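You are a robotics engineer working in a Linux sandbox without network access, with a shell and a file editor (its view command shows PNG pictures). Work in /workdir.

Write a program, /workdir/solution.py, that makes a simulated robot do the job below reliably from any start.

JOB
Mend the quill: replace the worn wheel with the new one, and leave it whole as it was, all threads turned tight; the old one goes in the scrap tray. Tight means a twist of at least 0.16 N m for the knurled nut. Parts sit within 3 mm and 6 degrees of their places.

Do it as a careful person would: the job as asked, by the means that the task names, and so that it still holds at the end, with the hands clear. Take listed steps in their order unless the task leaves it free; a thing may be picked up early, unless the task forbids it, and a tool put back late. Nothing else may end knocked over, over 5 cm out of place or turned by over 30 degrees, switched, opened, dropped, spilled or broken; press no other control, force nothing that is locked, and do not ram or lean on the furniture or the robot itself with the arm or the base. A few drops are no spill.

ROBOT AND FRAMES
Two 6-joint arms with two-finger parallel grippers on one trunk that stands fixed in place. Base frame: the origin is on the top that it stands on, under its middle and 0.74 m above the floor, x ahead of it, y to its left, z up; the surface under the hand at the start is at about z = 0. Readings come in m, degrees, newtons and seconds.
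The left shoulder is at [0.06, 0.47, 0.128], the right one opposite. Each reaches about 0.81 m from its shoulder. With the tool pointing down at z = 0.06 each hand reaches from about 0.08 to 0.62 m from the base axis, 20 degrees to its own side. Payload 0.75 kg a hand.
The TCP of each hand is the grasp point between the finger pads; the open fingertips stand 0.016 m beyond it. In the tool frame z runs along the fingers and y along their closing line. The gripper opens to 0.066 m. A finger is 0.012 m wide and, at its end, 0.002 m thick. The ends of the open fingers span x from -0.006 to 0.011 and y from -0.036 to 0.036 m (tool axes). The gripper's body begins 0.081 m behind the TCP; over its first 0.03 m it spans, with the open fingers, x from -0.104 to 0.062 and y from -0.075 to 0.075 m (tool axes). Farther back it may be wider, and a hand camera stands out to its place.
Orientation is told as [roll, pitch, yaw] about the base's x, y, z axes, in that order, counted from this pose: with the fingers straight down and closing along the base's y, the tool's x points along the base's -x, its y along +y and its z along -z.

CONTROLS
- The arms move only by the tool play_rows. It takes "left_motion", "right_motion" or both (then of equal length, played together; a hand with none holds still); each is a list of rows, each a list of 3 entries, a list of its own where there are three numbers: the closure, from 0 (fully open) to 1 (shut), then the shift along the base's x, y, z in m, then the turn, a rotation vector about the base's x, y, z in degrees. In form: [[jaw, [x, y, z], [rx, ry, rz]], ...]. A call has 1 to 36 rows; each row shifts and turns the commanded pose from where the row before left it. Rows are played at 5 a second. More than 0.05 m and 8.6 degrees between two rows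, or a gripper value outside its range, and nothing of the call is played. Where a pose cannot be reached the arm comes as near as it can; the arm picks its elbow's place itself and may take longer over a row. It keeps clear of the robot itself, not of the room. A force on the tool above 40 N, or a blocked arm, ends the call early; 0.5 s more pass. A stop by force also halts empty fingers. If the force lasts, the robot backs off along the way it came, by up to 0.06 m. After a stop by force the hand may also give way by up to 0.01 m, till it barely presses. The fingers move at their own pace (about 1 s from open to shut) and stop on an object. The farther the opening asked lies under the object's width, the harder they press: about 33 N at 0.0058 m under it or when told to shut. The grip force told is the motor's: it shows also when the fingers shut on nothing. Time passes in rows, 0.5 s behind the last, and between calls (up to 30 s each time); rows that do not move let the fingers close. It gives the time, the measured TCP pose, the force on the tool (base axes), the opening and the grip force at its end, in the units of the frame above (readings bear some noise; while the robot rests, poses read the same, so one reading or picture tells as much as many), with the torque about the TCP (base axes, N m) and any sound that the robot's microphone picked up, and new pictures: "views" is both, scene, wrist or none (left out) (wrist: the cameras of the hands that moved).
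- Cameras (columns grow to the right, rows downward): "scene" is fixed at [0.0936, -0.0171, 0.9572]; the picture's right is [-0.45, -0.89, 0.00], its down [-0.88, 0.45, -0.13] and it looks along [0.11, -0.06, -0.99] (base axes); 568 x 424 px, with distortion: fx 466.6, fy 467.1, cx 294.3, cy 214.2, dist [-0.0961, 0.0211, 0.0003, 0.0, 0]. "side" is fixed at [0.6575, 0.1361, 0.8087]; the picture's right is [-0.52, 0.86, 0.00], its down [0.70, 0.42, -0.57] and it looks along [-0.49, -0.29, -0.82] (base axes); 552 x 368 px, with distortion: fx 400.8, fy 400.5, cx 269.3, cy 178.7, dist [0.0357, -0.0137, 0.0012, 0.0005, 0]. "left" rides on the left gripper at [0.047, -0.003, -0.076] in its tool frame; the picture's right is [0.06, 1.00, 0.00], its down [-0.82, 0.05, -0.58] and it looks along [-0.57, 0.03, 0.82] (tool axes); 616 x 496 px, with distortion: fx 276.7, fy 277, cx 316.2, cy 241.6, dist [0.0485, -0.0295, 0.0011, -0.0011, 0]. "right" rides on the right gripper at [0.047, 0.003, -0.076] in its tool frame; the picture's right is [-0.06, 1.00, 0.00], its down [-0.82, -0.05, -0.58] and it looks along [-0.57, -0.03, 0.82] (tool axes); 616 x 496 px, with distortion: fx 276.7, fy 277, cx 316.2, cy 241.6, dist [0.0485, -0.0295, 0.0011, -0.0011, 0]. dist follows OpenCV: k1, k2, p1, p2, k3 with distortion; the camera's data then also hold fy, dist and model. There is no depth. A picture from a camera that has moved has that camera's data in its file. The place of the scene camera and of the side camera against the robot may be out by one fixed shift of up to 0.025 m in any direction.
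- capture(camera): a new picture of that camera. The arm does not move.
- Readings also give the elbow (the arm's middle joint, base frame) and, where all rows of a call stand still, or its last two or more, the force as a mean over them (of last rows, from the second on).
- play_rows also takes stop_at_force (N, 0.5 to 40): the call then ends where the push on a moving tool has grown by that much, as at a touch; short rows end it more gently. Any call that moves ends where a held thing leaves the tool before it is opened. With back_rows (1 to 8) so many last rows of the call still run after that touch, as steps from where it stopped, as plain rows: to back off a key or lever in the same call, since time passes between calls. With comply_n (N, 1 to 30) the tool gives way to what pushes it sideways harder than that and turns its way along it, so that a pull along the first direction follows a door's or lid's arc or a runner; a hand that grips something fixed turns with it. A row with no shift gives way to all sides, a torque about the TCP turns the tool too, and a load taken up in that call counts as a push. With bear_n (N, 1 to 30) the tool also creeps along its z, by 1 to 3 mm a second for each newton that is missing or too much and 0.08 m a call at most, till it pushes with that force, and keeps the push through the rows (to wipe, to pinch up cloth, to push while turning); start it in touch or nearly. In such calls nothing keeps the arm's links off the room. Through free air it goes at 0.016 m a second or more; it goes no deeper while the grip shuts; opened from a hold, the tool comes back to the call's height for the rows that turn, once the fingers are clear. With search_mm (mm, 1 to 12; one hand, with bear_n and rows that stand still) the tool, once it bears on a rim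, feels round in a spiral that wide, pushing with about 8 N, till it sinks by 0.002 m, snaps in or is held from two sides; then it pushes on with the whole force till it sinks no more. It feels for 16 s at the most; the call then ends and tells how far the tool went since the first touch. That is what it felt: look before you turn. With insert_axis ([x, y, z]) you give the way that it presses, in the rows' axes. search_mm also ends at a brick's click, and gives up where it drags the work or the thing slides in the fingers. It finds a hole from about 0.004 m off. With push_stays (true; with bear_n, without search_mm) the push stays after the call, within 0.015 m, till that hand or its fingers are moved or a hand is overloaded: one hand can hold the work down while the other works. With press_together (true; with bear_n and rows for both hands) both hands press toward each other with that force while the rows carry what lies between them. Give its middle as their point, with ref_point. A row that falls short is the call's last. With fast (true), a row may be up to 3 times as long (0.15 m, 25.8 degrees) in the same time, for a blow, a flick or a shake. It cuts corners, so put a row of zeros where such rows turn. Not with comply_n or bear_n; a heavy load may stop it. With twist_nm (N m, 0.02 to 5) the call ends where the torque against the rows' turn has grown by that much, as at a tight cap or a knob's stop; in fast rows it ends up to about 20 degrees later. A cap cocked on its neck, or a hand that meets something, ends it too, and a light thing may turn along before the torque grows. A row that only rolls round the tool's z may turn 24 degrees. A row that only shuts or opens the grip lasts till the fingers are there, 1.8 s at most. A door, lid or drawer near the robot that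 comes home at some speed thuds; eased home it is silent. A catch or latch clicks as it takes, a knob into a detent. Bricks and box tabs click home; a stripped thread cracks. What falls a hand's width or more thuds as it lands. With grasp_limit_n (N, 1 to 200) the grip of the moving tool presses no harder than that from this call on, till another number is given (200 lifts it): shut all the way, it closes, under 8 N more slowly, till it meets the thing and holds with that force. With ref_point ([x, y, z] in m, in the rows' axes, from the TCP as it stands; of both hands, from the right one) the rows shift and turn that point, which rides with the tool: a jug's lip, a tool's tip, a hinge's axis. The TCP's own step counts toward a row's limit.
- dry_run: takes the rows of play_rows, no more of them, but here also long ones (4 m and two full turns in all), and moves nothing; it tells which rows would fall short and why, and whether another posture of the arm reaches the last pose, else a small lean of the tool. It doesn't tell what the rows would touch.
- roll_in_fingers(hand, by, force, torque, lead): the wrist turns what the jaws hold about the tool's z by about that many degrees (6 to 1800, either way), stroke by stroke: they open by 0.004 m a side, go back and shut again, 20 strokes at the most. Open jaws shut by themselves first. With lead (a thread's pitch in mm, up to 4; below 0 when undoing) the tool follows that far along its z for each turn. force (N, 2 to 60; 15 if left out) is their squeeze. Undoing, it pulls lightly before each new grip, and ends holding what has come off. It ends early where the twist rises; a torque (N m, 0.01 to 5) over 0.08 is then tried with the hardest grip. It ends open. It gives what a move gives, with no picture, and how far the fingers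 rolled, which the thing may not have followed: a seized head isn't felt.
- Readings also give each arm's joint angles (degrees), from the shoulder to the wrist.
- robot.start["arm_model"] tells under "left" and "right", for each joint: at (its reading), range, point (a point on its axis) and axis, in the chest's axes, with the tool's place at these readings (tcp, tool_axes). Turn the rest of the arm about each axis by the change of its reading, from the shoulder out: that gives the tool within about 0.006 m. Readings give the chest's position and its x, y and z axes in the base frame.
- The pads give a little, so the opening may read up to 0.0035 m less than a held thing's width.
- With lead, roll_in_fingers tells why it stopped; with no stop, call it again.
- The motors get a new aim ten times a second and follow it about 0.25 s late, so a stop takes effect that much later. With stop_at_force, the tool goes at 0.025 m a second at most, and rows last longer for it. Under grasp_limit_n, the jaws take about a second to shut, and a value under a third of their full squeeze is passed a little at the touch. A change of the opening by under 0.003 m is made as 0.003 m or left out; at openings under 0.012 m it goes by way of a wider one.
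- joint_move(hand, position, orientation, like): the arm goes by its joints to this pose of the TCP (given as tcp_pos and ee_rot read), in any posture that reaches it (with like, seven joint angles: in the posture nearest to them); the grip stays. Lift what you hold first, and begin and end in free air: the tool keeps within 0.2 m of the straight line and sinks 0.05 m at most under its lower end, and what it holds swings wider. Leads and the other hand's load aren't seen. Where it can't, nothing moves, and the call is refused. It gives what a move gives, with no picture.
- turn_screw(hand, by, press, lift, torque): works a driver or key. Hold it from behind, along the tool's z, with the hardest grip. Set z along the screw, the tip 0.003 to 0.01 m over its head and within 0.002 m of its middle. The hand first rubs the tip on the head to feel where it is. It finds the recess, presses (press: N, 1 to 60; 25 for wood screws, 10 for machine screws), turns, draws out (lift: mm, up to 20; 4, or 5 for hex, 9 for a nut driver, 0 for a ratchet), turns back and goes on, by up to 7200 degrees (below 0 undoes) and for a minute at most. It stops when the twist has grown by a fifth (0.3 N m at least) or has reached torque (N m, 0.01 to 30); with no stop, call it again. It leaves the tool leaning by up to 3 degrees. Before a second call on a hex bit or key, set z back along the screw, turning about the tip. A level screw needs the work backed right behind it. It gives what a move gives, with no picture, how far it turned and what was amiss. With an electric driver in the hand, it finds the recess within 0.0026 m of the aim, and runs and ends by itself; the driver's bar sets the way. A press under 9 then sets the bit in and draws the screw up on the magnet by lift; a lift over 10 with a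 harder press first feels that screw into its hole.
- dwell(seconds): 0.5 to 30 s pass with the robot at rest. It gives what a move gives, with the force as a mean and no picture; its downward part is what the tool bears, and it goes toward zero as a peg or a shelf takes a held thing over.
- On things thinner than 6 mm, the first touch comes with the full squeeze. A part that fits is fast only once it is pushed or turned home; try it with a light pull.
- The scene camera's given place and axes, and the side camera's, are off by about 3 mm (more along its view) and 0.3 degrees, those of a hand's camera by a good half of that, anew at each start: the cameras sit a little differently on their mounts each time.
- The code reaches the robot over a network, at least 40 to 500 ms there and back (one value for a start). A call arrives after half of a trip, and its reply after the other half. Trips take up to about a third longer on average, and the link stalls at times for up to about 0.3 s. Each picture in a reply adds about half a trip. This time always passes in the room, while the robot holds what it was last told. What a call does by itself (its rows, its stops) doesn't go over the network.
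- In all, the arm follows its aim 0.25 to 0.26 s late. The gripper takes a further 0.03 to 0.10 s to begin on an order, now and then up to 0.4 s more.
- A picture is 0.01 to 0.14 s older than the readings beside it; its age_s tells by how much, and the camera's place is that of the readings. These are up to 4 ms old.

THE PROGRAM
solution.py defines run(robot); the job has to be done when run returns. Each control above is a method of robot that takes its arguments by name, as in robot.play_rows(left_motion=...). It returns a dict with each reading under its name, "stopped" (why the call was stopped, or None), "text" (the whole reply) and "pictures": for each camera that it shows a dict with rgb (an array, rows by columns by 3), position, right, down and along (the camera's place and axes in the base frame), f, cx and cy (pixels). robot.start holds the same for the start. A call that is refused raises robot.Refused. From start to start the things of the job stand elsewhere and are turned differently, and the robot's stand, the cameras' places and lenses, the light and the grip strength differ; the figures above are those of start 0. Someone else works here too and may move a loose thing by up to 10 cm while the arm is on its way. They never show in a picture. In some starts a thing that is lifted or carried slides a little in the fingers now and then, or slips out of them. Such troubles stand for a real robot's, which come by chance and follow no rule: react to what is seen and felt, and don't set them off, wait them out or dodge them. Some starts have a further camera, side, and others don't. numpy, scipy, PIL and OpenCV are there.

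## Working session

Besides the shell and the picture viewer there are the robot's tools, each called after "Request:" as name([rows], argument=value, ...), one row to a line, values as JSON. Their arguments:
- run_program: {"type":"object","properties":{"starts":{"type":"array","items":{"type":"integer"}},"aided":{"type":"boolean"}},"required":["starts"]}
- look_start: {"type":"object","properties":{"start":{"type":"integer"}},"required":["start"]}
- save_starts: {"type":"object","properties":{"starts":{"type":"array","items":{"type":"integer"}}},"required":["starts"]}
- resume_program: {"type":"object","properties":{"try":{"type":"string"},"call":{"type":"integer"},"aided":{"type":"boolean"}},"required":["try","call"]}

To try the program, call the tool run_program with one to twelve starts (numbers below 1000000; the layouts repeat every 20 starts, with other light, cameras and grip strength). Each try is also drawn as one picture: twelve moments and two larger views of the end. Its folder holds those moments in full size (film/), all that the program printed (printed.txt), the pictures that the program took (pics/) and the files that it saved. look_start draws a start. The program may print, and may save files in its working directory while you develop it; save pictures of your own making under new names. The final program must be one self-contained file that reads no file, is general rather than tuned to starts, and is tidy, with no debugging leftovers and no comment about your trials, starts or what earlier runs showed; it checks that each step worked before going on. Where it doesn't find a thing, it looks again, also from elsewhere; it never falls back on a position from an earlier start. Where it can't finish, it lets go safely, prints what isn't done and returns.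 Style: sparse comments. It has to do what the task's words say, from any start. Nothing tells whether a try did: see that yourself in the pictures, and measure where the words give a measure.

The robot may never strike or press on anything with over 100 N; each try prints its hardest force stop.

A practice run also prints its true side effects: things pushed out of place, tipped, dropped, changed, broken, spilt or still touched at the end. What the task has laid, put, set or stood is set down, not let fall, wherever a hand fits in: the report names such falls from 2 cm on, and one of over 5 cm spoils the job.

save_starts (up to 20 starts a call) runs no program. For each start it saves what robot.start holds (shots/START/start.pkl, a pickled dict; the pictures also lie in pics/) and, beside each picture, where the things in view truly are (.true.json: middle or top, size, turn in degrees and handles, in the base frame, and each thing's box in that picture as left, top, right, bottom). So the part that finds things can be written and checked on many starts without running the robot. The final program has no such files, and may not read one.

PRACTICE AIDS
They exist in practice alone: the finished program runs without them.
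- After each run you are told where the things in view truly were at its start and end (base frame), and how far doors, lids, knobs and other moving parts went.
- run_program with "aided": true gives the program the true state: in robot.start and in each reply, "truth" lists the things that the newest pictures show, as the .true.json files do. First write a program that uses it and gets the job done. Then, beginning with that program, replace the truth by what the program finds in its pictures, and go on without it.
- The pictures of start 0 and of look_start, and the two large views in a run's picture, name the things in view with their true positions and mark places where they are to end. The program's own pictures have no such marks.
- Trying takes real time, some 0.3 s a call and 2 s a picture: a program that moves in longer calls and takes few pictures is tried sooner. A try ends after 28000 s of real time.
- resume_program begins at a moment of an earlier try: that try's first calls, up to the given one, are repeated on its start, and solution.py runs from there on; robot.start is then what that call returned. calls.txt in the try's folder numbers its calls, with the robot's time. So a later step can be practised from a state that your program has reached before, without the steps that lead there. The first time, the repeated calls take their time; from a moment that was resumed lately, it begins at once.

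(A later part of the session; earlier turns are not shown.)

```bash
cd /workdir; ls -R runs/002_start8 | head -70; cut -c1-330 runs/002_start8/printed.txt | sed "s/'//g; s/left_//g" | head -90; head -5 runs/002_start8/calls.txt | cut -c1-300
```

```text
runs/002_start8:
calls.txt
film
film.png
log.pkl
pics
printed.txt
solution.py

runs/002_start8/film:
00_0s.png
01_6s.png
02_17s.png
03_23s.png
04_34s.png
05_40s.png
06_52s.png
07_58s.png
08_69s.png
09_75s.png
10_79s.png
11_79s.png

runs/002_start8/pics:
000_left.json
000_left.png
000_right.json
000_right.png
000_scene.json
000_scene.png
000_side.json
000_side.png
002_left.json
002_left.png
062_left.json
062_left.png
063_left.json
063_left.png
065_left.json
065_left.png
066_left.json
066_left.png
067_left.json
067_left.png
069_left.json
069_left.png
070_left.json
070_left.png
072_left.json
072_left.png
073_left.json
073_left.png
076_left.json
076_left.png
077_left.json
077_left.png
077_scene.json
077_scene.png
078_scene.json
078_scene.png
/workdir/runs/002_start8 [.link, solution.py, printed.txt, pics] 3.13.15 (main, Aug  5 2026, 12:25:43) [GCC 15.3.0] [Refused, start]
start {time_s: 0.0, tcp_pos: [0.2836, 0.2129, 0.2883], ee_rot: [0.5, 0.4, 0.0], force: [0.3, 0.6, -0.5], wrist_torque: [0.01, 0.0, -0.01], stopped: None}
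[{name: new wheel, centre: [0.399, 0.175, 0.016], size: [0.056, 0.056, 0.032], yaw: 129.0, tilt: 0, foot_top_z: [0.0, 0.032]}, {name: wheel flange, centre: [0.265, 0.1, 0.113], size: [0.04, 0.04, 0.01], yaw: -90.0, tilt: 0, foot_top_z: [0.108, 0.118]}, {name: knurled nut, centre: [0.265, 0.1, 0.
time_s: 3.2
tcp_pos: [0.2836, 0.2128, 0.2884]
ee_rot: [0.4, 0.4, 0.0]
force: [0.3, -0.5, 0.0]
wrist_torque: [0.1, 0.06, 0.0]
opening: 0.066
finger_force: 0.1
joint angles: [49.0, -2.1, 0.0, 80.9, 0.0, 101.8, 48.9]
elbow: [0.092, 0.4329, 0.4301]
right_tcp_pos: [0.2326, -0.3288, 0.2944]
right_ee_rot: [0.1, 0.4, 0.1]
right_force: [7.7, 6.3, 5.2]
right_wrist_torque: [0.15, -0.31, -0.03]
right_opening: 0.066
right_finger_force: 0.1
right_joint angles: [39.0, -24.1, 0.0, 101.0, 0.4, 103.4, 38.9]
right_elbow: [0.0072, -0.5131, 0.426]
right joints allow a turn about the tools z of: [130.0, -210.0]
chest position: [-0.0002, 0.0, 0.1279]
chest axes: [[1.0, 0.0, 0.0], [0.0, 1.0, 0.0], [0.0, 0.0, 1.0]]
dict_keys([stopped, text, time_s, tcp_pos, ee_rot, force, wrist_torque, opening, finger_force, joint angles, elbow, right_tcp_pos, right_ee_rot, right_force, right_wrist_torque, right_opening, right_finger_force, right_joint angles, right_elbow, "right
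over {time_s: 5.6, tcp_pos: [0.2654, 0.1039, 0.2276], ee_rot: [0.6, 0.3, -0.1], force: [-4.9, 11.1, -6.0], wrist_torque: [0.22, 0.14, -0.02], stopped: None}
cmd [0.265 0.1   0.23 ]
time_s: 5.6
tcp_pos: [0.2654, 0.1039, 0.2276]
ee_rot: [0.6, 0.3, -0.1]
force: [-4.9, 11.1, -6.0]
mean force: [-5.34, 11.03, -5.24]
wrist_torque: [0.22, 0.14, -0.02]
opening: 0.066
finger_force: 0.1
joint angles: [60.8, 12.5, 0.0, 73.9, 0.0, 94.4, 60.6]
elbow: [0.1199, 0.3629, 0.4081]
right_tcp_pos: [0.232, -0.3298, 0.2941]
right_ee_rot: [0.0, 0.5, 0.1]
right_force: [5.9, 5.8, 5.1]
right_mean force: [6.18, 6.24, 5.35]
right_wrist_torque: [0.11, -0.24, -0.04]
right_opening: 0.066
right_finger_force: 0.1
right_joint angles: [38.8, -24.2, 0.0, 101.2, 0.4, 103.5, 38.8]
right_elbow: [0.0059, -0.5129, 0.4261]
left joints allow a turn about the tools z of: [230.0, -110.0]
chest position: [-0.0002, 0.0, 0.1279]
chest axes: [[1.0, 0.0, 0.0], [0.0, 1.0, 0.0], [0.0, 0.0, 1.0]]
still {time_s: 6.8, tcp_pos: [0.2654, 0.1036, 0.2278], ee_rot: [0.6, 0.2, -0.1], force: [-5.0, 10.7, -4.0], wrist_torque: [0.24, 0.18, -0.03], stopped: None}
still {time_s: 8.0, tcp_pos: [0.2656, 0.103, 0.2279], ee_rot: [0.6, 0.2, -0.1], force: [-4.9, 9.2, -3.3], wrist_torque: [0.22, 0.13, -0.01], stopped: None}
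step0 1 {time_s: 8.9, tcp_pos: [0.2659, 0.1024, 0.2284], ee_rot: [0.5, 0.1, -0.1], force: [-6.2, 11.4, -5.4], wrist_torque: [-0.04, 0.01, -0.02], stopped: None}
step0 1 {time_s: 9.9, tcp_pos: [0.2661, 0.102, 0.2287], ee_rot: [0.4, 0.1, -0.1], force: [-6.6, 10.6, -6.8], wrist_torque: [-0.22, -0.07, 0.0], stopped: None}
step0 1 {time_s: 10.9, tcp_pos: [0.2665, 0.1011, 0.2299], ee_rot: [0.4, 0.1, -0.1], force: [-6.7, 11.1, -6.2], wrist_torque: [-0.24, -0.09, 0.02], stopped: None}
step0 1 {time_s: 11.9, tcp_pos: [0.2666, 0.101, 0.23], ee_rot: [0.3, 0.1, -0.1], force: [-6.3, 10.8, -5.1], wrist_torque: [-0.23, -0.11, 0.05], stopped: None}
step0 1 {time_s: 12.9, tcp_pos: [0.2667, 0.101, 0.2302], ee_rot: [0.4, 0.1, -0.1], force: [-6.6, 10.6, -6.7], wrist_torque: [-0.29, -0.11, 0.03], stopped: None}
step0 1 {time_s: 13.8, tcp_pos: [0.2676, 0.1016, 0.2304], ee_rot: [0.4, 0.1, -0.1], force: [-7.1, 10.1, -7.8], wrist_torque: [-0.24, -0.13, 0.06], stopped: None}
step0 -1 {time_s: 14.8, tcp_pos: [0.2678, 0.1015, 0.2306], ee_rot: [0.3, 0.1, -0.1], force: [-7.2, 10.6, -5.5], wrist_torque: [-0.26, -0.1, 0.02], stopped: None}
step0 -1 {time_s: 15.8, tcp_pos: [0.2678, 0.1015, 0.2306], ee_rot: [0.3, 0.1, 0.0], force: [0.7, -0.6, 3.0], wrist_torque: [0.08, 0.07, 0.0], stopped: None}
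step0 -1 {time_s: 16.8, tcp_pos: [0.2677, 0.1014, 0.2305], ee_rot: [0.4, 0.1, -0.1], force: [-1.2, 2.1, -0.4], wrist_torque: [-0.1, -0.04, -0.04], stopped: None}
step0 -1 {time_s: 17.8, tcp_pos: [0.2676, 0.1014, 0.2303], ee_rot: [0.4, 0.1, -0.1], force: [1.9, -2.5, 3.2], wrist_torque: [0.14, 0.11, -0.06], stopped: None}
step0 -1 {time_s: 18.8, tcp_pos: [0.267, 0.1009, 0.2301], ee_rot: [0.4, 0.1, -0.1], force: [3.7, -2.9, 4.4], wrist_torque: [0.2, 0.1, 0.03], stopped: None}
step0 -1 {time_s: 19.7, tcp_pos: [0.2654, 0.1011, 0.2281], ee_rot: [0.6, 0.2, -0.1], force: [3.4, -6.2, 5.7], wrist_torque: [0.24, 0.16, -0.03], stopped: None}
step0 -1 {time_s: 20.7, tcp_pos: [0.2646, 0.1006, 0.2278], ee_rot: [0.7, 0.3, -0.1], force: [4.3, -5.6, 4.4], wrist_torque: [0.05, 0.04, -0.05], stopped: None}
step0 -1 {time_s: 21.7, tcp_pos: [0.264, 0.1004, 0.2278], ee_rot: [0.7, 0.3, -0.1], force: [4.7, -5.7, 3.3], wrist_torque: [0.1, 0.08, -0.05], stopped: None}
step0 1 {time_s: 22.7, tcp_pos: [0.2639, 0.1005, 0.2277], ee_rot: [0.7, 0.3, -0.1], force: [2.4, -4.7, 3.9], wrist_torque: [0.12, 0.1, -0.01], stopped: None}
step0 1 {time_s: 23.6, tcp_pos: [0.2639, 0.1006, 0.2276], ee_rot: [0.7, 0.3, -0.1], force: [-1.8, 1.8, 0.0], wrist_torque: [0.04, 0.01, 0.0], stopped: None}
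step1 1 {time_s: 24.6, tcp_pos: [0.2639, 0.1006, 0.2276], ee_rot: [0.7, 0.3, -0.1], force: [3.6, -5.4, 4.2], wrist_torque: [0.17, 0.11, -0.03], stopped: None}
step1 1 {time_s: 25.6, tcp_pos: [0.2635, 0.101, 0.2264], ee_rot: [0.9, 0.4, -0.1], force: [4.2, -8.9, 6.6], wrist_torque: [0.21, 0.13, 0.0], stopped: None}
step1 1 {time_s: 26.6, tcp_pos: [0.2635, 0.1011, 0.2263], ee_rot: [0.9, 0.4, -0.1], force: [4.1, -7.5, 3.1], wrist_torque: [0.07, 0.05, 0.01], stopped: None}
step1 1 {time_s: 27.6, tcp_pos: [0.264, 0.1023, 0.2252], ee_rot: [1.1, 0.5, -0.1], force: [4.6, -9.7, 4.9], wrist_torque: [0.22, 0.12, -0.02], stopped: None}
step1 1 {time_s: 28.5, tcp_pos: [0.2639, 0.1027, 0.2228], ee_rot: [1.2, 0.6, 0.0], force: [6.6, -10.9, 5.2], wrist_torque: [0.22, 0.16, 0.02], stopped: None}
step1 1 {time_s: 29.5, tcp_pos: [0.2635, 0.1035, 0.2214], ee_rot: [1.4, 0.6, 0.0], force: [6.1, -11.9, 5.4], wrist_torque: [0.22, 0.12, 0.05], stopped: None}
step1 -1 {time_s: 30.5, tcp_pos: [0.2635, 0.1036, 0.2214], ee_rot: [1.4, 0.6, 0.0], force: [3.1, -6.9, 1.0], wrist_torque: [0.02, 0.01, 0.05], stopped: None}
step1 -1 {time_s: 31.5, tcp_pos: [0.2635, 0.1037, 0.2215], ee_rot: [1.4, 0.6, 0.0], force: [1.5, -4.8, 1.3], wrist_torque: [0.14, 0.11, 0.01], stopped: None}
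step1 -1 {time_s: 32.5, tcp_pos: [0.2641, 0.1032, 0.2224], ee_rot: [1.2, 0.6, 0.0], force: [-3.3, 5.6, -5.3], wrist_torque: [-0.07, -0.04, 0.02], stopped: None}
step1 -1 {time_s: 33.5, tcp_pos: [0.2641, 0.103, 0.2228], ee_rot: [1.2, 0.5, 0.0], force: [-3.1, 5.1, -5.3], wrist_torque: [-0.03, -0.04, 0.02], stopped: None}
step1 -1 {time_s: 34.4, tcp_pos: [0.2643, 0.1027, 0.2235], ee_rot: [1.0, 0.5, 0.0], force: [-2.7, 5.7, -6.4], wrist_torque: [-0.18, -0.04, 0.02], stopped: None}
step1 -1 {time_s: 35.4, tcp_pos: [0.2645, 0.1022, 0.2251], ee_rot: [0.9, 0.4, -0.1], force: [-3.0, 8.5, -7.2], wrist_torque: [-0.23, -0.13, -0.04], stopped: None}
step1 -1 {time_s: 36.4, tcp_pos: [0.2646, 0.1011, 0.2272], ee_rot: [0.6, 0.2, -0.1], force: [-4.5, 9.4, -6.5], wrist_torque: [-0.24, -0.11, -0.02], stopped: None}
step1 -1 {time_s: 37.4, tcp_pos: [0.2646, 0.101, 0.2274], ee_rot: [0.6, 0.2, -0.1], force: [-4.2, 9.3, -5.7], wrist_torque: [-0.27, -0.11, -0.01], stopped: None}
step1 1 {time_s: 38.3, tcp_pos: [0.2646, 0.1008, 0.2276], ee_rot: [0.6, 0.2, -0.1], force: [-4.6, 7.4, -5.2], wrist_torque: [-0.24, -0.13, -0.06], stopped: None}
step1 1 {time_s: 39.3, tcp_pos: [0.2646, 0.1007, 0.2277], ee_rot: [0.6, 0.2, -0.1], force: [-1.8, 2.5, -2.5], wrist_torque: [-0.12, -0.05, 0.01], stopped: None}
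step2 1 {time_s: 40.3, tcp_pos: [0.264, 0.1018, 0.2278], ee_rot: [0.8, 0.3, -0.1], force: [-3.3, 5.4, -5.1], wrist_torque: [-0.25, -0.13, -0.04], stopped: None}
step2 1 {time_s: 41.3, tcp_pos: [0.264, 0.1018, 0.228], ee_rot: [0.8, 0.3, -0.1], force: [-0.9, 3.8, -3.5], wrist_torque: [-0.25, -0.14, 0.01], stopped: None}
step2 1 {time_s: 42.3, tcp_pos: [0.2638, 0.1019, 0.2295], ee_rot: [0.8, 0.3, -0.1], force: [-4.3, 9.6, -7.0], wrist_torque: [-0.23, -0.14, -0.03], stopped: None}
step2 1 {time_s: 43.2, tcp_pos: [0.2638, 0.102, 0.2298], ee_rot: [0.8, 0.3, -0.1], force: [-3.3, 6.1, -5.0], wrist_torque: [-0.22, -0.13, 0.02], stopped: None}
step2 1 {time_s: 44.2, tcp_pos: [0.2637, 0.1015, 0.232], ee_rot: [0.7, 0.3, -0.1], force: [-4.6, 9.7, -6.5], wrist_torque: [-0.25, -0.11, -0.01], stopped: None}
step2 1 {time_s: 45.2, tcp_pos: [0.2635, 0.1018, 0.2325], ee_rot: [0.8, 0.3, -0.1], force: [-5.0, 7.4, -6.9], wrist_torque: [-0.25, -0.13, 0.02], stopped: None}
step2 -1 {time_s: 46.2, tcp_pos: [0.264, 0.1017, 0.2326], ee_rot: [0.7, 0.3, -0.1], force: [-1.9, 5.8, -2.7], wrist_torque: [0.05, 0.03, 0.01], stopped: None}
step2 -1 {time_s: 47.1, tcp_pos: [0.264, 0.1016, 0.2327], ee_rot: [0.7, 0.3, -0.1], force: [-2.3, 2.8, -0.7], wrist_torque: [0.19, 0.16, -0.02], stopped: None}
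1 3.2 s play_rows
2 5.6 s play_rows
3 6.8 s play_rows
4 8.0 s play_rows
5 8.9 s play_rows
```

```bash
cd /workdir; cat > dev/mont.py <<'EOF'
import sys,cv2,numpy as np,os
def mont(ims,cols,out,scale=1.0,labels=None):
    h=max(i.shape[0] for i in ims);w=max(i.shape[1] for i in ims)
    o=[]
    for k,i in enumerate(ims):
        c=np.zeros((h,w,3),np.uint8);c[:i.shape[0],:i.shape[1]]=i
        if scale!=1: c=cv2.resize(c,None,fx=scale,fy=scale,interpolation=cv2.INTER_AREA if scale<1 else cv2.INTER_CUBIC)
        if labels: cv2.putText(c,str(labels[k]),(4,16),0,0.5,(0,255,255),1)
        o.append(c)
    while len(o)%cols:o.append(o[0]*0)
    cv2.imwrite(out,np.vstack([np.hstack(o[i:i+cols]) for i in range(0,len(o),cols)]))
if __name__=='__main__':
    cols=int(sys.argv[1]);sc=float(sys.argv[2]);fs=sys.argv[3:]
    mont([cv2.imread(f) for f in fs],cols,'/workdir/dev/m.png',sc,[os.path.basename(f) for f in fs])
EOF
cd runs/002_start8/pics; python3 ../../../dev/mont.py 3 1 002_left.png 062_left.png 063_left.png 067_left.png 069_left.png 072_left.png 073_left.png 076_left.png 077_left.png
```

```text
(no output)
```

View /workdir/dev/m.png

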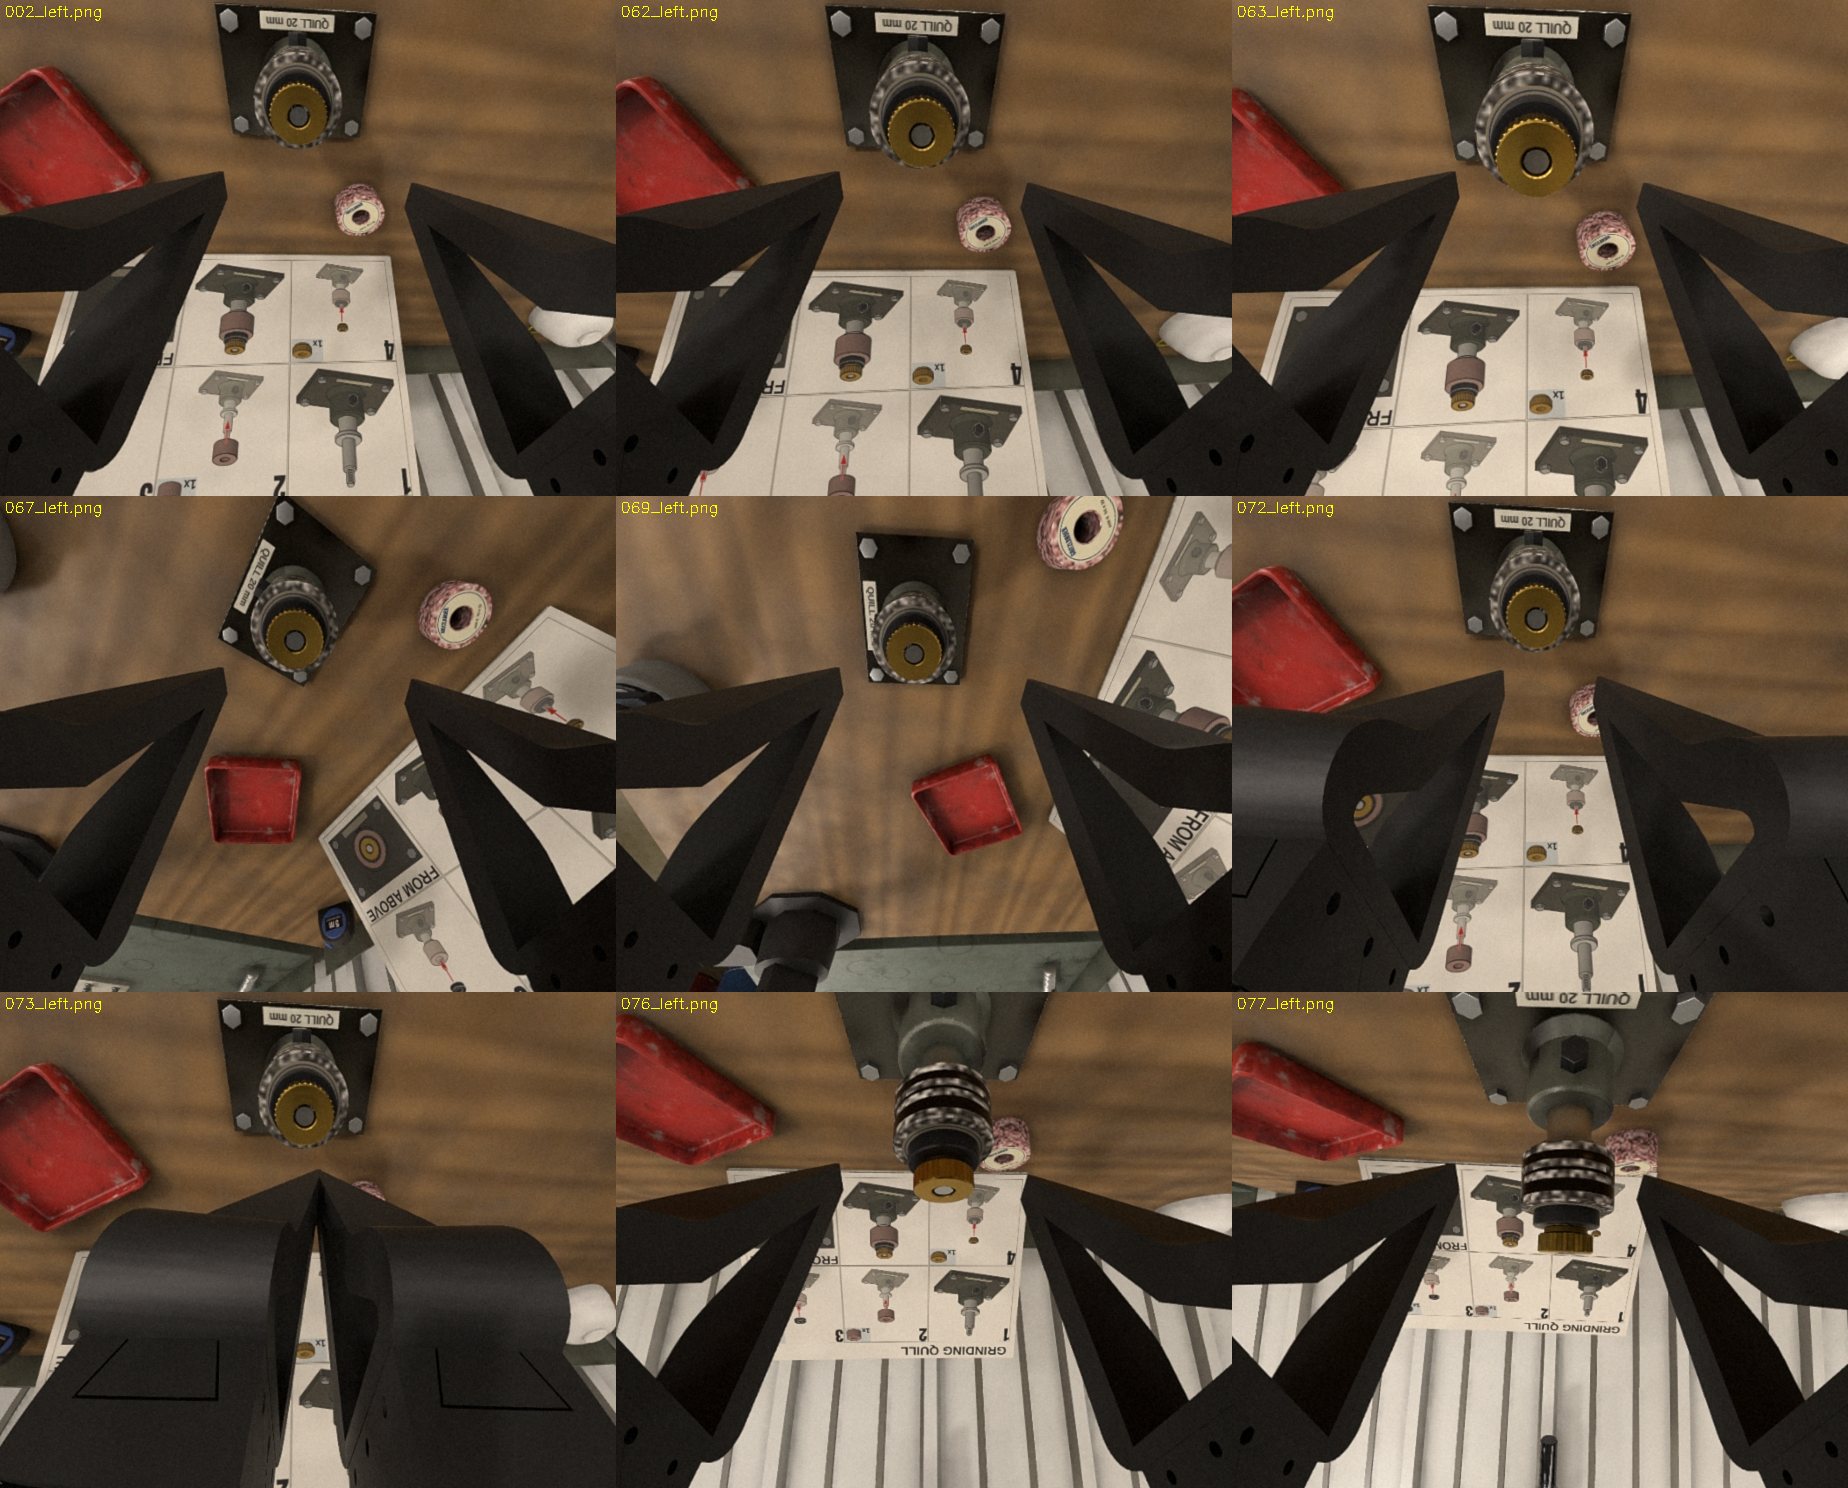

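```bash
cd /workdir/runs/002_start8/pics; python3 -c "
import cv2,numpy as np
a=cv2.imread('063_left.png')[0:225,185:410];b=cv2.imread('077_left.png')[0:280,200:480]
a=cv2.resize(a,(900,900),interpolation=cv2.INTER_CUBIC);b=cv2.resize(b,(900,900),interpolation=cv2.INTER_CUBIC)
g=lambda x:(255*(x/255.)**0.7).astype(np.uint8)
cv2.imwrite('/workdir/dev/m.png',g(np.hstack([a,b])))
"; cat 063_left.json
```

```text
{"position": [0.2169, 0.0989, 0.2426], "right": [-0.0589, 0.9982, 0.0114], "down": [0.8188, 0.0418, 0.5726], "along": [0.571, 0.043, -0.8198], "f": 276.7, "cx": 316.2, "cy": 241.6, "fy": 277.0, "dist": [0.0485, -0.0295, 0.0011, -0.0011, 0], "model": "radial", "age_s": 0.032}
```

View /workdir/dev/m.png

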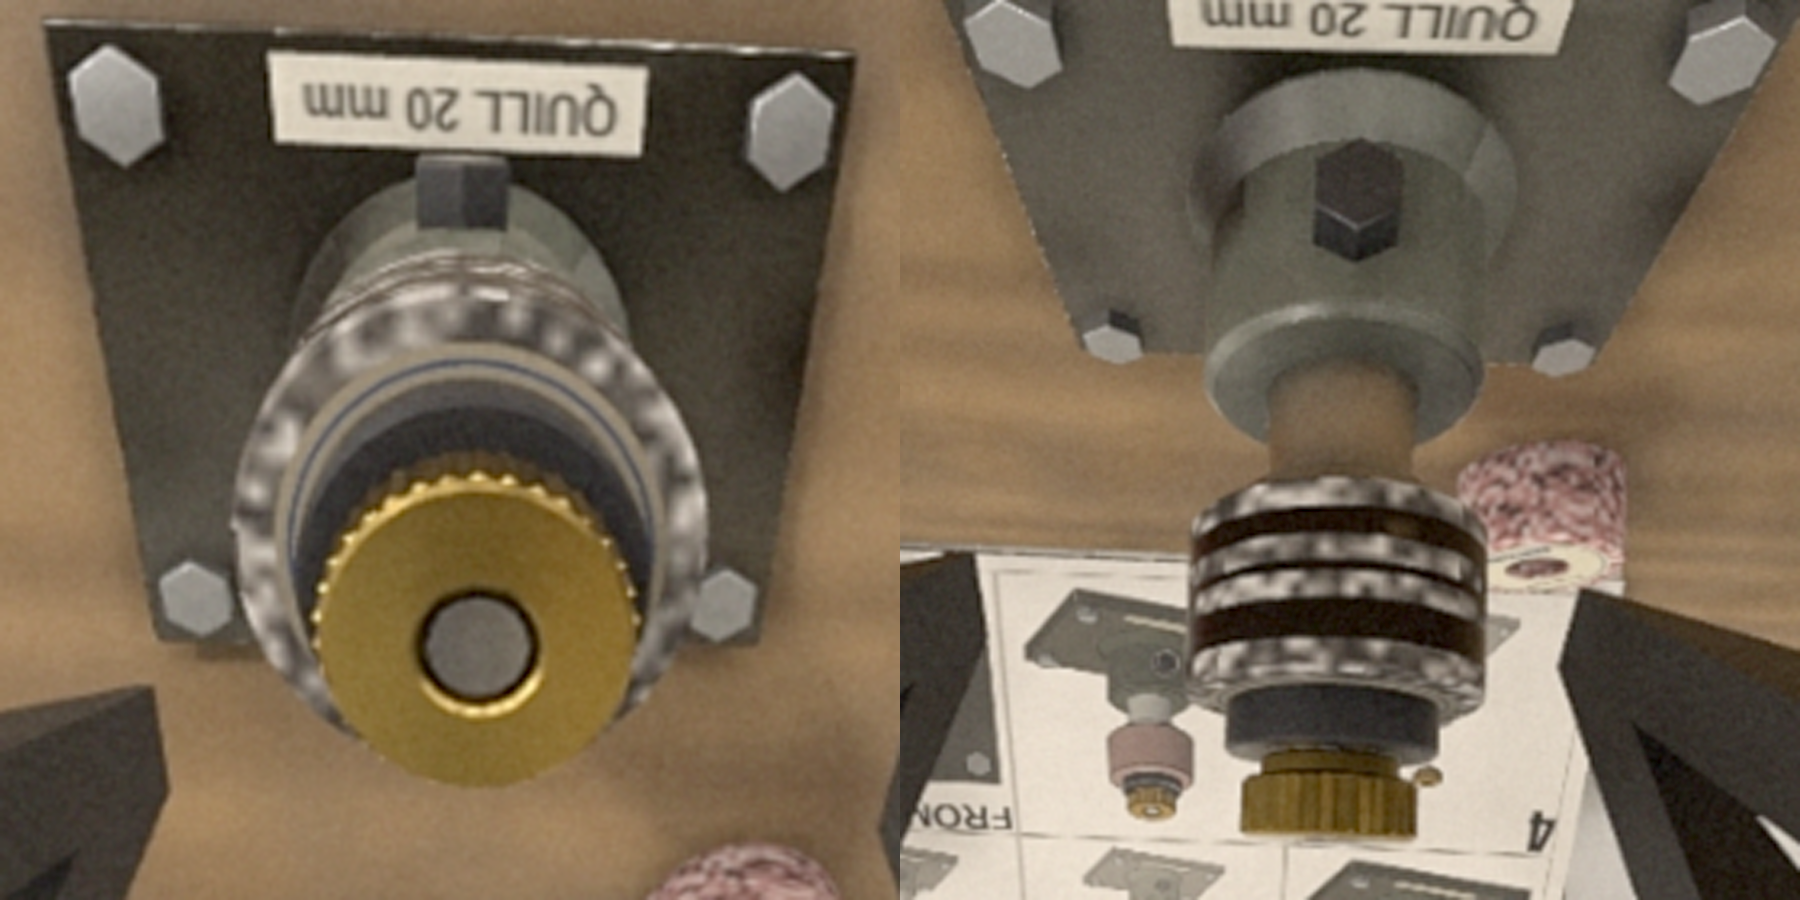

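```bash
cd /workdir; cat > dev/geo.py <<'EOF'
import numpy as np,cv2,pickle
from scipy.spatial.transform import Rotation as Rot
class Cam:
    def __init__(s,p):
        s.rgb=p['rgb'];s.f=np.array([p['f'],p.get('fy',p['f'])]);s.c=np.array([p['cx'],p['cy']]);s.d=np.array(p.get('dist',[0]*5),float)
        R=np.array([p['right'],p['down'],p['along']],float).T
        u,_,v=np.linalg.svd(R);s.R=u@v;s.p=np.array(p['position'],float)
        s.K=np.array([[s.f[0],0,s.c[0]],[0,s.f[1],s.c[1]],[0,0,1]])
    def px(s,X):
        x=X[...,0]/X[...,2];y=X[...,1]/X[...,2];r=x*x+y*y;k1,k2,p1,p2,k3=s.d
        g=1+r*(k1+r*(k2+r*k3))
        return np.stack([x*g+2*p1*x*y+p2*(r+2*x*x),y*g+p1*(r+2*y*y)+2*p2*x*y],-1)*s.f+s.c
    def proj(s,X,R=None,p=None):
        R=s.R if R is None else R;p=s.p if p is None else p
        return s.px((np.asarray(X)-p)@R)
    def ray(s,uv):
        n=cv2.undistortPoints(np.array(uv,float).reshape(-1,1,2),s.K,s.d).reshape(-1,2)
        return np.c_[n,np.ones(len(n))]@s.R.T
    def hit(s,uv,z):
        r=s.ray(uv);return s.p+r*((z-s.p[2])/r[:,2])[:,None]
EOF
cat > dev/t1.py <<'EOF'
from geo import *
from scipy.optimize import least_squares
L=pickle.load(open('../runs/002_start8/log.pkl','rb'))
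C=[Cam(r['pictures']['left']) for t,r in L[1:] if 'pictures' in r and 'left' in r['pictures']]
print(len(C))
# order: 002 062 063 065 066 067 069 070 072 073 076 077
obs={0:[(230.5,22),(363,28),(241,124.5),(351.5,128.5),(298.5,116.5)],
2:[(185+118/4,107/4),(185+791/4,133/4),(185+195/4,597/4),(185+723/4,605/4),(185+479/4,648/4)],
5:[(230,139),(285,16),(300,180),(363,79),(295,144.5)],
6:[(260,179),(252,52),(336,180),(346,57),(298,158)],
10:[None,None,(253,80),(392,81),(328,198)],
11:[(200+112/3.214,45/3.214),(200+825/3.214,55/3.214),(200+212/3.214,345/3.214),(200+663/3.214,357/3.214),None]}
def model(q): 
    bx,by,bz=q
    return np.array([[-bx,-by,bz],[-bx,by,bz],[bx,-by,bz],[bx,by,bz],[0,0,0.132]])+[0.265,0.1,0]
def res(x):
    M=model(x[:3]);o=[]
    for j,(k,ob) in enumerate(obs.items()):
        d=x[3+6*j:9+6*j];c=C[k]
        uv=c.proj(M,Rot.from_rotvec(d[:3]).as_matrix()@c.R,c.p+d[3:])
        for a,b in zip(uv,ob):
            if b is not None:o+=list(a-b)
        o+=list(d[:3]/0.1)+list(d[3:]/0.02)+list((d[3:]-x[6:9])/0.003)
    return o
r=least_squares(res,np.r_[0.04,0.055,0.015,np.zeros(36)])
print(r.x[:3],r.cost)
for j,k in enumerate(obs):
    d=r.x[3+6*j:9+6*j];print(k,np.degrees(d[:3]).round(2),(d[3:]*1000).round(1))
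j=1;d=r.x[3+6*j:9+6*j];c=C[2];c.R=Rot.from_rotvec(d[:3]).as_matrix()@c.R;c.p=c.p+d[3:]
pts=np.array([(43,18),(858,52),(160,640),(758,643),(268,52),(648,67),(276,140),(642,157),(110,43),(127,167)])/4+[185,0]-0.375
for z in (0.008,0.01,0.012):print(((c.hit(pts,z)-[.265,.1,0])*1000).round(1)[:,:2].tolist())
pickle.dump({k:r.x[3+6*j:9+6*j] for j,k in enumerate(obs)},open('d0.pkl','wb'))
EOF
cd dev; python3 t1.py
```

```text
12
[0.03985868 0.05502632 0.01237385] 8.655803413419221
0 [ 2.85 -3.3  -1.  ] [ 2.5 -2.9  3.5]
2 [ 2.78 -3.52 -1.66] [ 1.7 -2.   1.3]
5 [ 2.85 -3.34 -0.84] [ 3.3 -2.6  4. ]
6 [ 2.81 -3.31 -1.13] [ 3.6 -2.7  4.9]
10 [ 0.91 -4.3  -2.25] [ 3.4 -5.   4.1]
11 [ 0.15 -4.04 -3.43] [ 1.4 -6.2  5.1]
[[-50.6, -65.8], [-50.9, 65.2], [50.3, -65.5], [49.6, 65.3], [-47.6, -31.2], [-47.8, 30.5], [-36.3, -31.2], [-35.9, 30.7], [-47.8, -56.0], [-31.8, -56.4]]
[[-50.5, -65.3], [-50.8, 64.6], [49.5, -64.9], [48.7, 64.7], [-47.6, -31.0], [-47.8, 30.3], [-36.4, -31.0], [-36.0, 30.4], [-47.8, -55.6], [-31.9, -56.0]]
[[-50.5, -64.7], [-50.8, 64.0], [48.7, -64.4], [47.9, 64.2], [-47.6, -30.7], [-47.8, 30.0], [-36.4, -30.7], [-36.1, 30.1], [-47.8, -55.1], [-32.0, -55.5]]
```

```bash
cd /workdir/dev; cat > t2.py <<'EOF'
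from geo import *
from scipy.optimize import least_squares
from scipy.ndimage import map_coordinates
L=pickle.load(open('../runs/002_start8/log.pkl','rb'))
RR=[r for t,r in L[1:] if 'pictures' in r and 'left' in r['pictures']]
C=[Cam(r['pictures']['left']) for r in RR]
D0=pickle.load(open('d0.pkl','rb'))
Q=np.array([.265,.1,0])
def poly(c,z,n,trim=0.2):
    P=[];T=[]
    for a,b in zip(c,np.roll(c,-1,0)):
        m=n if np.isscalar(n) and n>=1 else max(2,int(np.linalg.norm(b-a)/n))
        for t in np.linspace(trim,1-trim,m):P.append([*(a+(b-a)*t),z]);T.append([*(b-a)/np.linalg.norm(b-a),0])
    return np.array(P),np.array(T)
def circ(r,z,n=40):
    a=np.arange(n)*2*np.pi/n
    return np.c_[r*np.cos(a),r*np.sin(a),a*0+z],np.c_[-np.sin(a),np.cos(a),a*0]
names='bx by bz br lx0 lx1 ly lz sr sz nr px py'.split()
g0=np.array([.04,.055,.0125,.0078,-.0476,-.0362,.0308,.0082,.0048,.132,.0155,.05,.065])
def model(g):
    bx,by,bz,br,lx0,lx1,ly,lz,sr,sz,nr,px,py=g;o=[]
    a=np.arange(6)*np.pi/3
    for i in(-1,1):
        for j in(-1,1):o.append((*poly(np.c_[i*bx+br*np.cos(a),j*by+br*np.sin(a)],bz,3,.25),0))
    o.append((*poly(np.array([[lx0,-ly],[lx1,-ly],[lx1,ly],[lx0,ly]]),lz,6,.15),0))
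    o.append((*circ(sr,sz,24),0))
    o.append((*circ(nr,.133,40),1))
    o.append((*poly(np.array([[-px,-py],[px,-py],[px,py],[-px,py]]),.008,12,.06),2))
    return np.vstack([x[0] for x in o]),np.vstack([x[1] for x in o]),np.concatenate([[x[2]]*len(x[0]) for x in o]),np.concatenate([[k]*len(x[0]) for k,x in enumerate(o)])
def hidden(p,P):
    h=np.zeros(len(P),bool)
    for r,z0,z1 in[(.029,.074,.109),(.032,.008,.05),(.021,.108,.119),(.017,.118,.131)]:
        for z in np.linspace(z0,z1,8):
            X=p+(P-p)*((z-p[2])/(P[:,2]-p[2]))[:,None]
            h|=(np.hypot(X[:,0],X[:,1])<r)&(P[:,2]<z-.002)
    return h
def search(ch,uv,n,reach):
    s=np.arange(-reach-1,reach+1.01,.25);t=n[:,::-1]*[1,-1]
    X=uv[:,None,None]+n[:,None,None]*s[None,:,None,None]+t[:,None,None]*np.array([-.8,0,.8])[None,None,:,None]
    v=map_coordinates(ch,[X[...,1],X[...,0]],order=1,mode='nearest').mean(2)
    g=-(v[:,8:]-v[:,:-8]);s=s[4:-4]
    k=np.clip(g.argmax(1),2,len(s)-3);i=np.arange(len(g))
    a,b,c=g[i,k-2],g[i,k],g[i,k+2]
    return s[k]+np.clip(.25*(a-c)/np.minimum(a-2*b+c,-1e-6),-.5,.5),b
use=[0,1,2,3,4,5,6,7,8,9,10,11]
D={k:D0.get(k,D0[0] if k not in(4,) else D0[5]).copy() for k in use}
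g=g0.copy()
CH={}
for k in use:
    im=C[k].rgb.astype(np.float32);l=im.mean(2)
    CH[k]=[l,(im[...,0]+im[...,1])/2-im[...,2],-(im[...,0]-im[...,2])]
def pose(k,d):return Rot.from_rotvec(d[:3]).as_matrix()@C[k].R,C[k].p+d[3:]-Q
for it,reach in enumerate([6,4,3,3,2,2,2]):
    P,T,ch,grp=model(g);M={}
    for k in use:
        R,p=pose(k,D[k]);uv=C[k].proj(P,R,p);t=C[k].proj(P+T*1e-4,R,p)-uv;t/=np.linalg.norm(t,axis=1)[:,None]
        n=np.c_[-t[:,1],t[:,0]];N=np.cross(T,[0,0,1]);n*=np.sign((n*(C[k].proj(P+N*1e-4,R,p)-uv)).sum(1))[:,None]
        off=np.zeros(len(P));mag=off.copy()
        for c in range(3):off[ch==c],mag[ch==c]=search(CH[k][c],uv[ch==c],n[ch==c],reach)
        ok=(mag>8)&~hidden(p,P)&(uv[:,1]>3)&(np.abs(off)<reach-.3)
        if k==11:ok&=P[:,2]<.1
        M[k]=(ok,uv+n*off[:,None],n)
    def res(x,full=False):
        gg=x[:len(g)] if it>1 else g
        P=model(gg)[0];o=[]
        for j,k in enumerate(use):
            ok,m,n=M[k];d=x[len(g)+6*j:][:6]
            o.append(((C[k].proj(P,*pose(k,d))-m)*n).sum(1)[ok])
        if full:return o
        return np.concatenate(o+[(x[:len(g)]-g0)/np.array([1e-5,1e-5,1e-3,1e-3,1e-3,1e-3,1e-3,1e-3,1e-3,2e-3,1e-3,1e-3,1e-3])*.3])
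    r=least_squares(res,np.r_[g,np.concatenate([D[k] for k in use])],loss='cauchy',f_scale=.4 if it>1 else 1.5,x_scale=1e-3,max_nfev=30)
    if it>1:g=r.x[:len(g)]
    for j,k in enumerate(use):D[k]=r.x[len(g)+6*j:][:6]
print(dict(zip(names,(g*1000).round(2).tolist())))
ims=[]
for k,e in zip(use,res(r.x,True)):
    d=D[k];tcp=np.array(RR[k]['left_tcp_pos'])
    tt=Rot.from_rotvec(d[:3]).apply(tcp-C[k].p)+C[k].p+d[3:]
    print(k,np.degrees(d[:3]).round(2),(d[3:]*1000).round(1),'tcp err',((tt-tcp)*1000).round(1),len(e),np.median(np.abs(e)).round(2),RR[k]['left_force'])
    im=cv2.resize(C[k].rgb[:230,190:420,::-1],None,fx=3,fy=3,interpolation=cv2.INTER_CUBIC)
    for u in C[k].proj(model(g)[0],*pose(k,d))[M[k][0]]:cv2.circle(im,tuple(((u-[190,0]+.5)*3-.5).round().astype(int)),1,(0,0,255),-1)
    ims.append(im)
cv2.imwrite('m.png',np.vstack([np.hstack([ims[0],ims[2]]),np.hstack([ims[5],ims[10]])]))
EOF
time python3 t2.py
```

```text
{'bx': 40.0, 'by': 55.4, 'bz': 12.63, 'br': 7.9, 'lx0': -47.74, 'lx1': -36.11, 'ly': 31.04, 'lz': 8.12, 'sr': 5.12, 'sz': 133.68, 'nr': 16.83, 'px': 50.79, 'py': 66.3}
0 [ 2.86 -3.36 -0.85] [ 2.7 -2.6  4.4] tcp err [7.1 0.4 7.5] 197 0.13 [-4.9, 11.1, -6.0]
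1 [ 2.86 -3.42 -1.29] [ 2.5 -2.3  3.7] tcp err [7.  0.3 6.8] 200 0.16 [3.8, -8.2, 4.8]
2 [ 2.82 -3.43 -1.74] [ 2.1 -1.7  2.9] tcp err [6.6 0.4 6. ] 192 0.16 [2.8, -6.2, 3.8]
3 [ 2.82 -3.4  -1.05] [ 2.6 -2.2  4.1] tcp err [7.1 0.5 7.2] 199 0.12 [-4.7, 7.9, -6.2]
4 [ 2.83 -3.39 -1.03] [ 2.7 -2.3  5.3] tcp err [6.8 0.6 7. ] 189 0.12 [-3.3, 6.3, -6.2]
5 [ 2.86 -3.45 -0.97] [ 3.  -2.   7.6] tcp err [7.  1.3 7.4] 192 0.13 [-2.1, 3.1, -2.4]
6 [ 2.84 -3.46 -0.91] [ 3.3 -2.3  9.3] tcp err [7.3 1.5 7.4] 190 0.16 [-4.5, 6.3, -3.6]
7 [ 2.86 -3.38 -0.93] [ 2.7 -2.6  4.2] tcp err [7.1 0.3 7.3] 200 0.12 [-3.9, 6.6, -3.8]
8 [ 2.83 -3.38 -0.93] [ 2.6 -2.3  3.9] tcp err [7.  0.6 7.1] 198 0.12 [0.7, -0.3, 0.3]
9 [ 2.84 -3.38 -0.94] [ 2.5 -2.6  4.1] tcp err [7.  0.3 7.2] 199 0.13 [-1.0, 2.5, -1.5]
10 [ 0.83 -4.19 -2.17] [ 1. -5.  7.] tcp err [ 3.4 -7.6 13.1] 109 0.2 [1.7, -11.1, 1.8]
11 [ 0.12 -3.86 -3.  ] [-0.7 -7.2  7.8] tcp err [  0.5 -11.8  13.7] 105 0.14 [0.7, -2.5, 4.1]
real	0m12.353s
user	0m19.980s
sys	0m0.204s
```

View /workdir/dev/m.png

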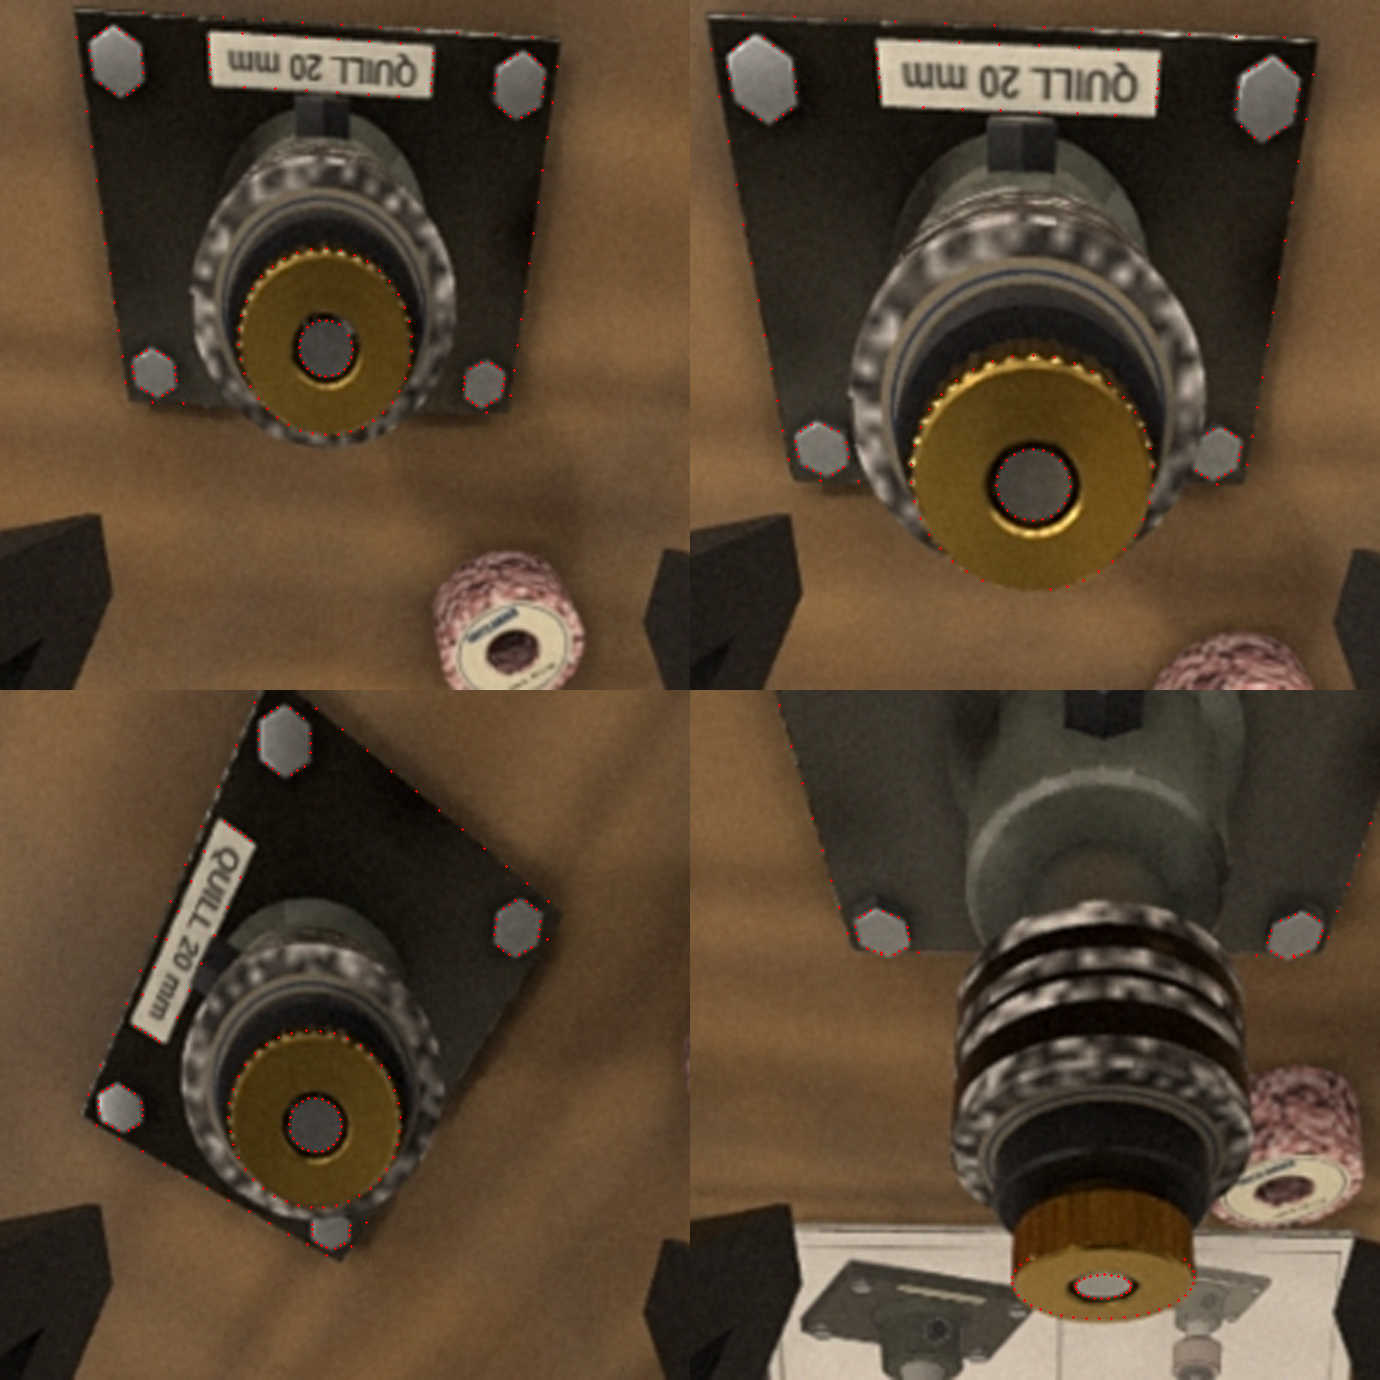

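```bash
cd /workdir/dev; cat >> t2.py <<'EOF'
pickle.dump((D,g),open('d1.pkl','wb'))
EOF
python3 t2.py >/dev/null; cat > t3.py <<'EOF'
from geo import *
from scipy.optimize import least_squares
np.set_printoptions(suppress=True,linewidth=200)
L=pickle.load(open('../runs/002_start8/log.pkl','rb'))
RR=[r for t,r in L[1:] if 'pictures' in r and 'left' in r['pictures']]
C=[Cam(r['pictures']['left']) for r in RR]
D,g=pickle.load(open('d1.pkl','rb'))
M=L[0][1]['arm_model']['left'];J=[0,1,3,4,5,6]
def chain(q):
    R=np.eye(3);t=np.array([0,0,.128])
    for j in J:
        a=np.array(M['axis'][j]);a=a/np.linalg.norm(a);r=Rot.from_rotvec(a*np.radians(q[j]-M['at'][j])).as_matrix();p=np.array(M['point'][j])
        t=t+R@(p-r@p);R=R@r
    return R,t
for r in RR:
    R,t=chain(r['left_joint angles']);print(r['left_joint angles'],((R@M['tcp']+t-r['left_tcp_pos'])*1000).round(1))
def res(x):
    o=[]
    for k,r in enumerate(RR):
        q=np.array(r['left_joint angles']);q2=q.copy();q2[J]+=x[:6]
        R0,t0=chain(q);R1,t1=chain(q2);E=R1@R0.T;e=t1-E@t0
        c=C[k];Rp=E@c.R@Rot.from_rotvec(np.radians(x[6:9])).as_matrix();pp=E@(c.p+c.R@x[9:12]/1000)+e
        Rt=Rot.from_rotvec(D[k][:3]).as_matrix()@c.R;pt=c.p+D[k][3:]
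        o+=list(np.degrees(Rot.from_matrix(Rt@Rp.T).as_rotvec())/.1)+list((pt-pp)*1000/.4)
    return np.r_[o,x[:6]/3,x[6:9]/.15,x[9:12]/1.5]
r=least_squares(res,np.zeros(12));print(r.x.round(2));print((r.fun[:72].reshape(-1,6)*[.1,.1,.1,.4,.4,.4]).round(2))
EOF
python3 t3.py
```

```text
[60.8, 12.5, 0.0, 73.9, 0.0, 94.4, 60.6] [-0.5 -0.2 -0.5]
[61.1, 13.0, 0.0, 79.0, -0.1, 88.9, 61.0] [ 0.2  0.  -0.5]
[61.1, 13.0, 0.0, 84.7, -0.1, 82.9, 61.0] [-0.  -0.1 -0.2]
[61.1, 12.9, 0.0, 75.6, -0.1, 92.4, 61.0] [ 0.4 -0.   0.1]
[61.0, 12.9, 0.0, 75.4, 0.2, 92.6, 31.0] [ 0.1  0.1 -0. ]
[60.9, 12.9, 0.0, 74.9, 0.3, 93.0, 1.1] [0.4 0.2 0.2]
[60.8, 12.9, 0.0, 74.8, 0.3, 93.2, -29.1] [ 0.3 -0.4  0.4]
[61.1, 13.0, 0.0, 74.7, 0.1, 93.2, 60.7] [ 0.1 -0.1 -0.1]
[61.1, 13.0, 0.0, 74.7, 0.0, 93.2, 61.1] [ 0.  -0.1  0. ]
[61.1, 13.0, 0.0, 74.7, 0.1, 93.2, 61.1] [ 0.1 -0.1  0. ]
[85.2, 6.3, 0.0, 102.9, -36.5, 72.7, 96.5] [ 0.5  0.  -0.2]
[92.6, 10.4, 0.0, 111.2, -48.6, 69.8, 114.9] [0.3 0.1 0.2]
[ 1.03  0.89 -1.34 -4.44  1.16 -0.19  0.17  0.01  0.02 -0.94  3.36 -4.83]
[[ 0.1   0.01  0.03 -0.05 -0.63  0.7 ]
 [ 0.11 -0.03  0.02 -0.39 -0.45  0.07]
 [ 0.08 -0.07  0.01 -0.88 -0.02 -0.75]
 [ 0.07 -0.01 -0.01 -0.24 -0.36  0.46]
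 [-0.02  0.02  0.    0.03 -0.41  0.34]
 [-0.05  0.03  0.02  0.42 -0.19  0.77]
 [-0.09  0.09  0.07  0.77 -0.45  0.67]
 [ 0.11  0.    0.06 -0.11 -0.7   0.55]
 [ 0.08  0.    0.05 -0.2  -0.39  0.35]
 [ 0.09  0.    0.04 -0.27 -0.69  0.5 ]
 [-0.08  0.03 -0.24  1.22  1.07 -1.12]
 [-0.06  0.25 -0.3   2.03  1.13 -0.64]]
```

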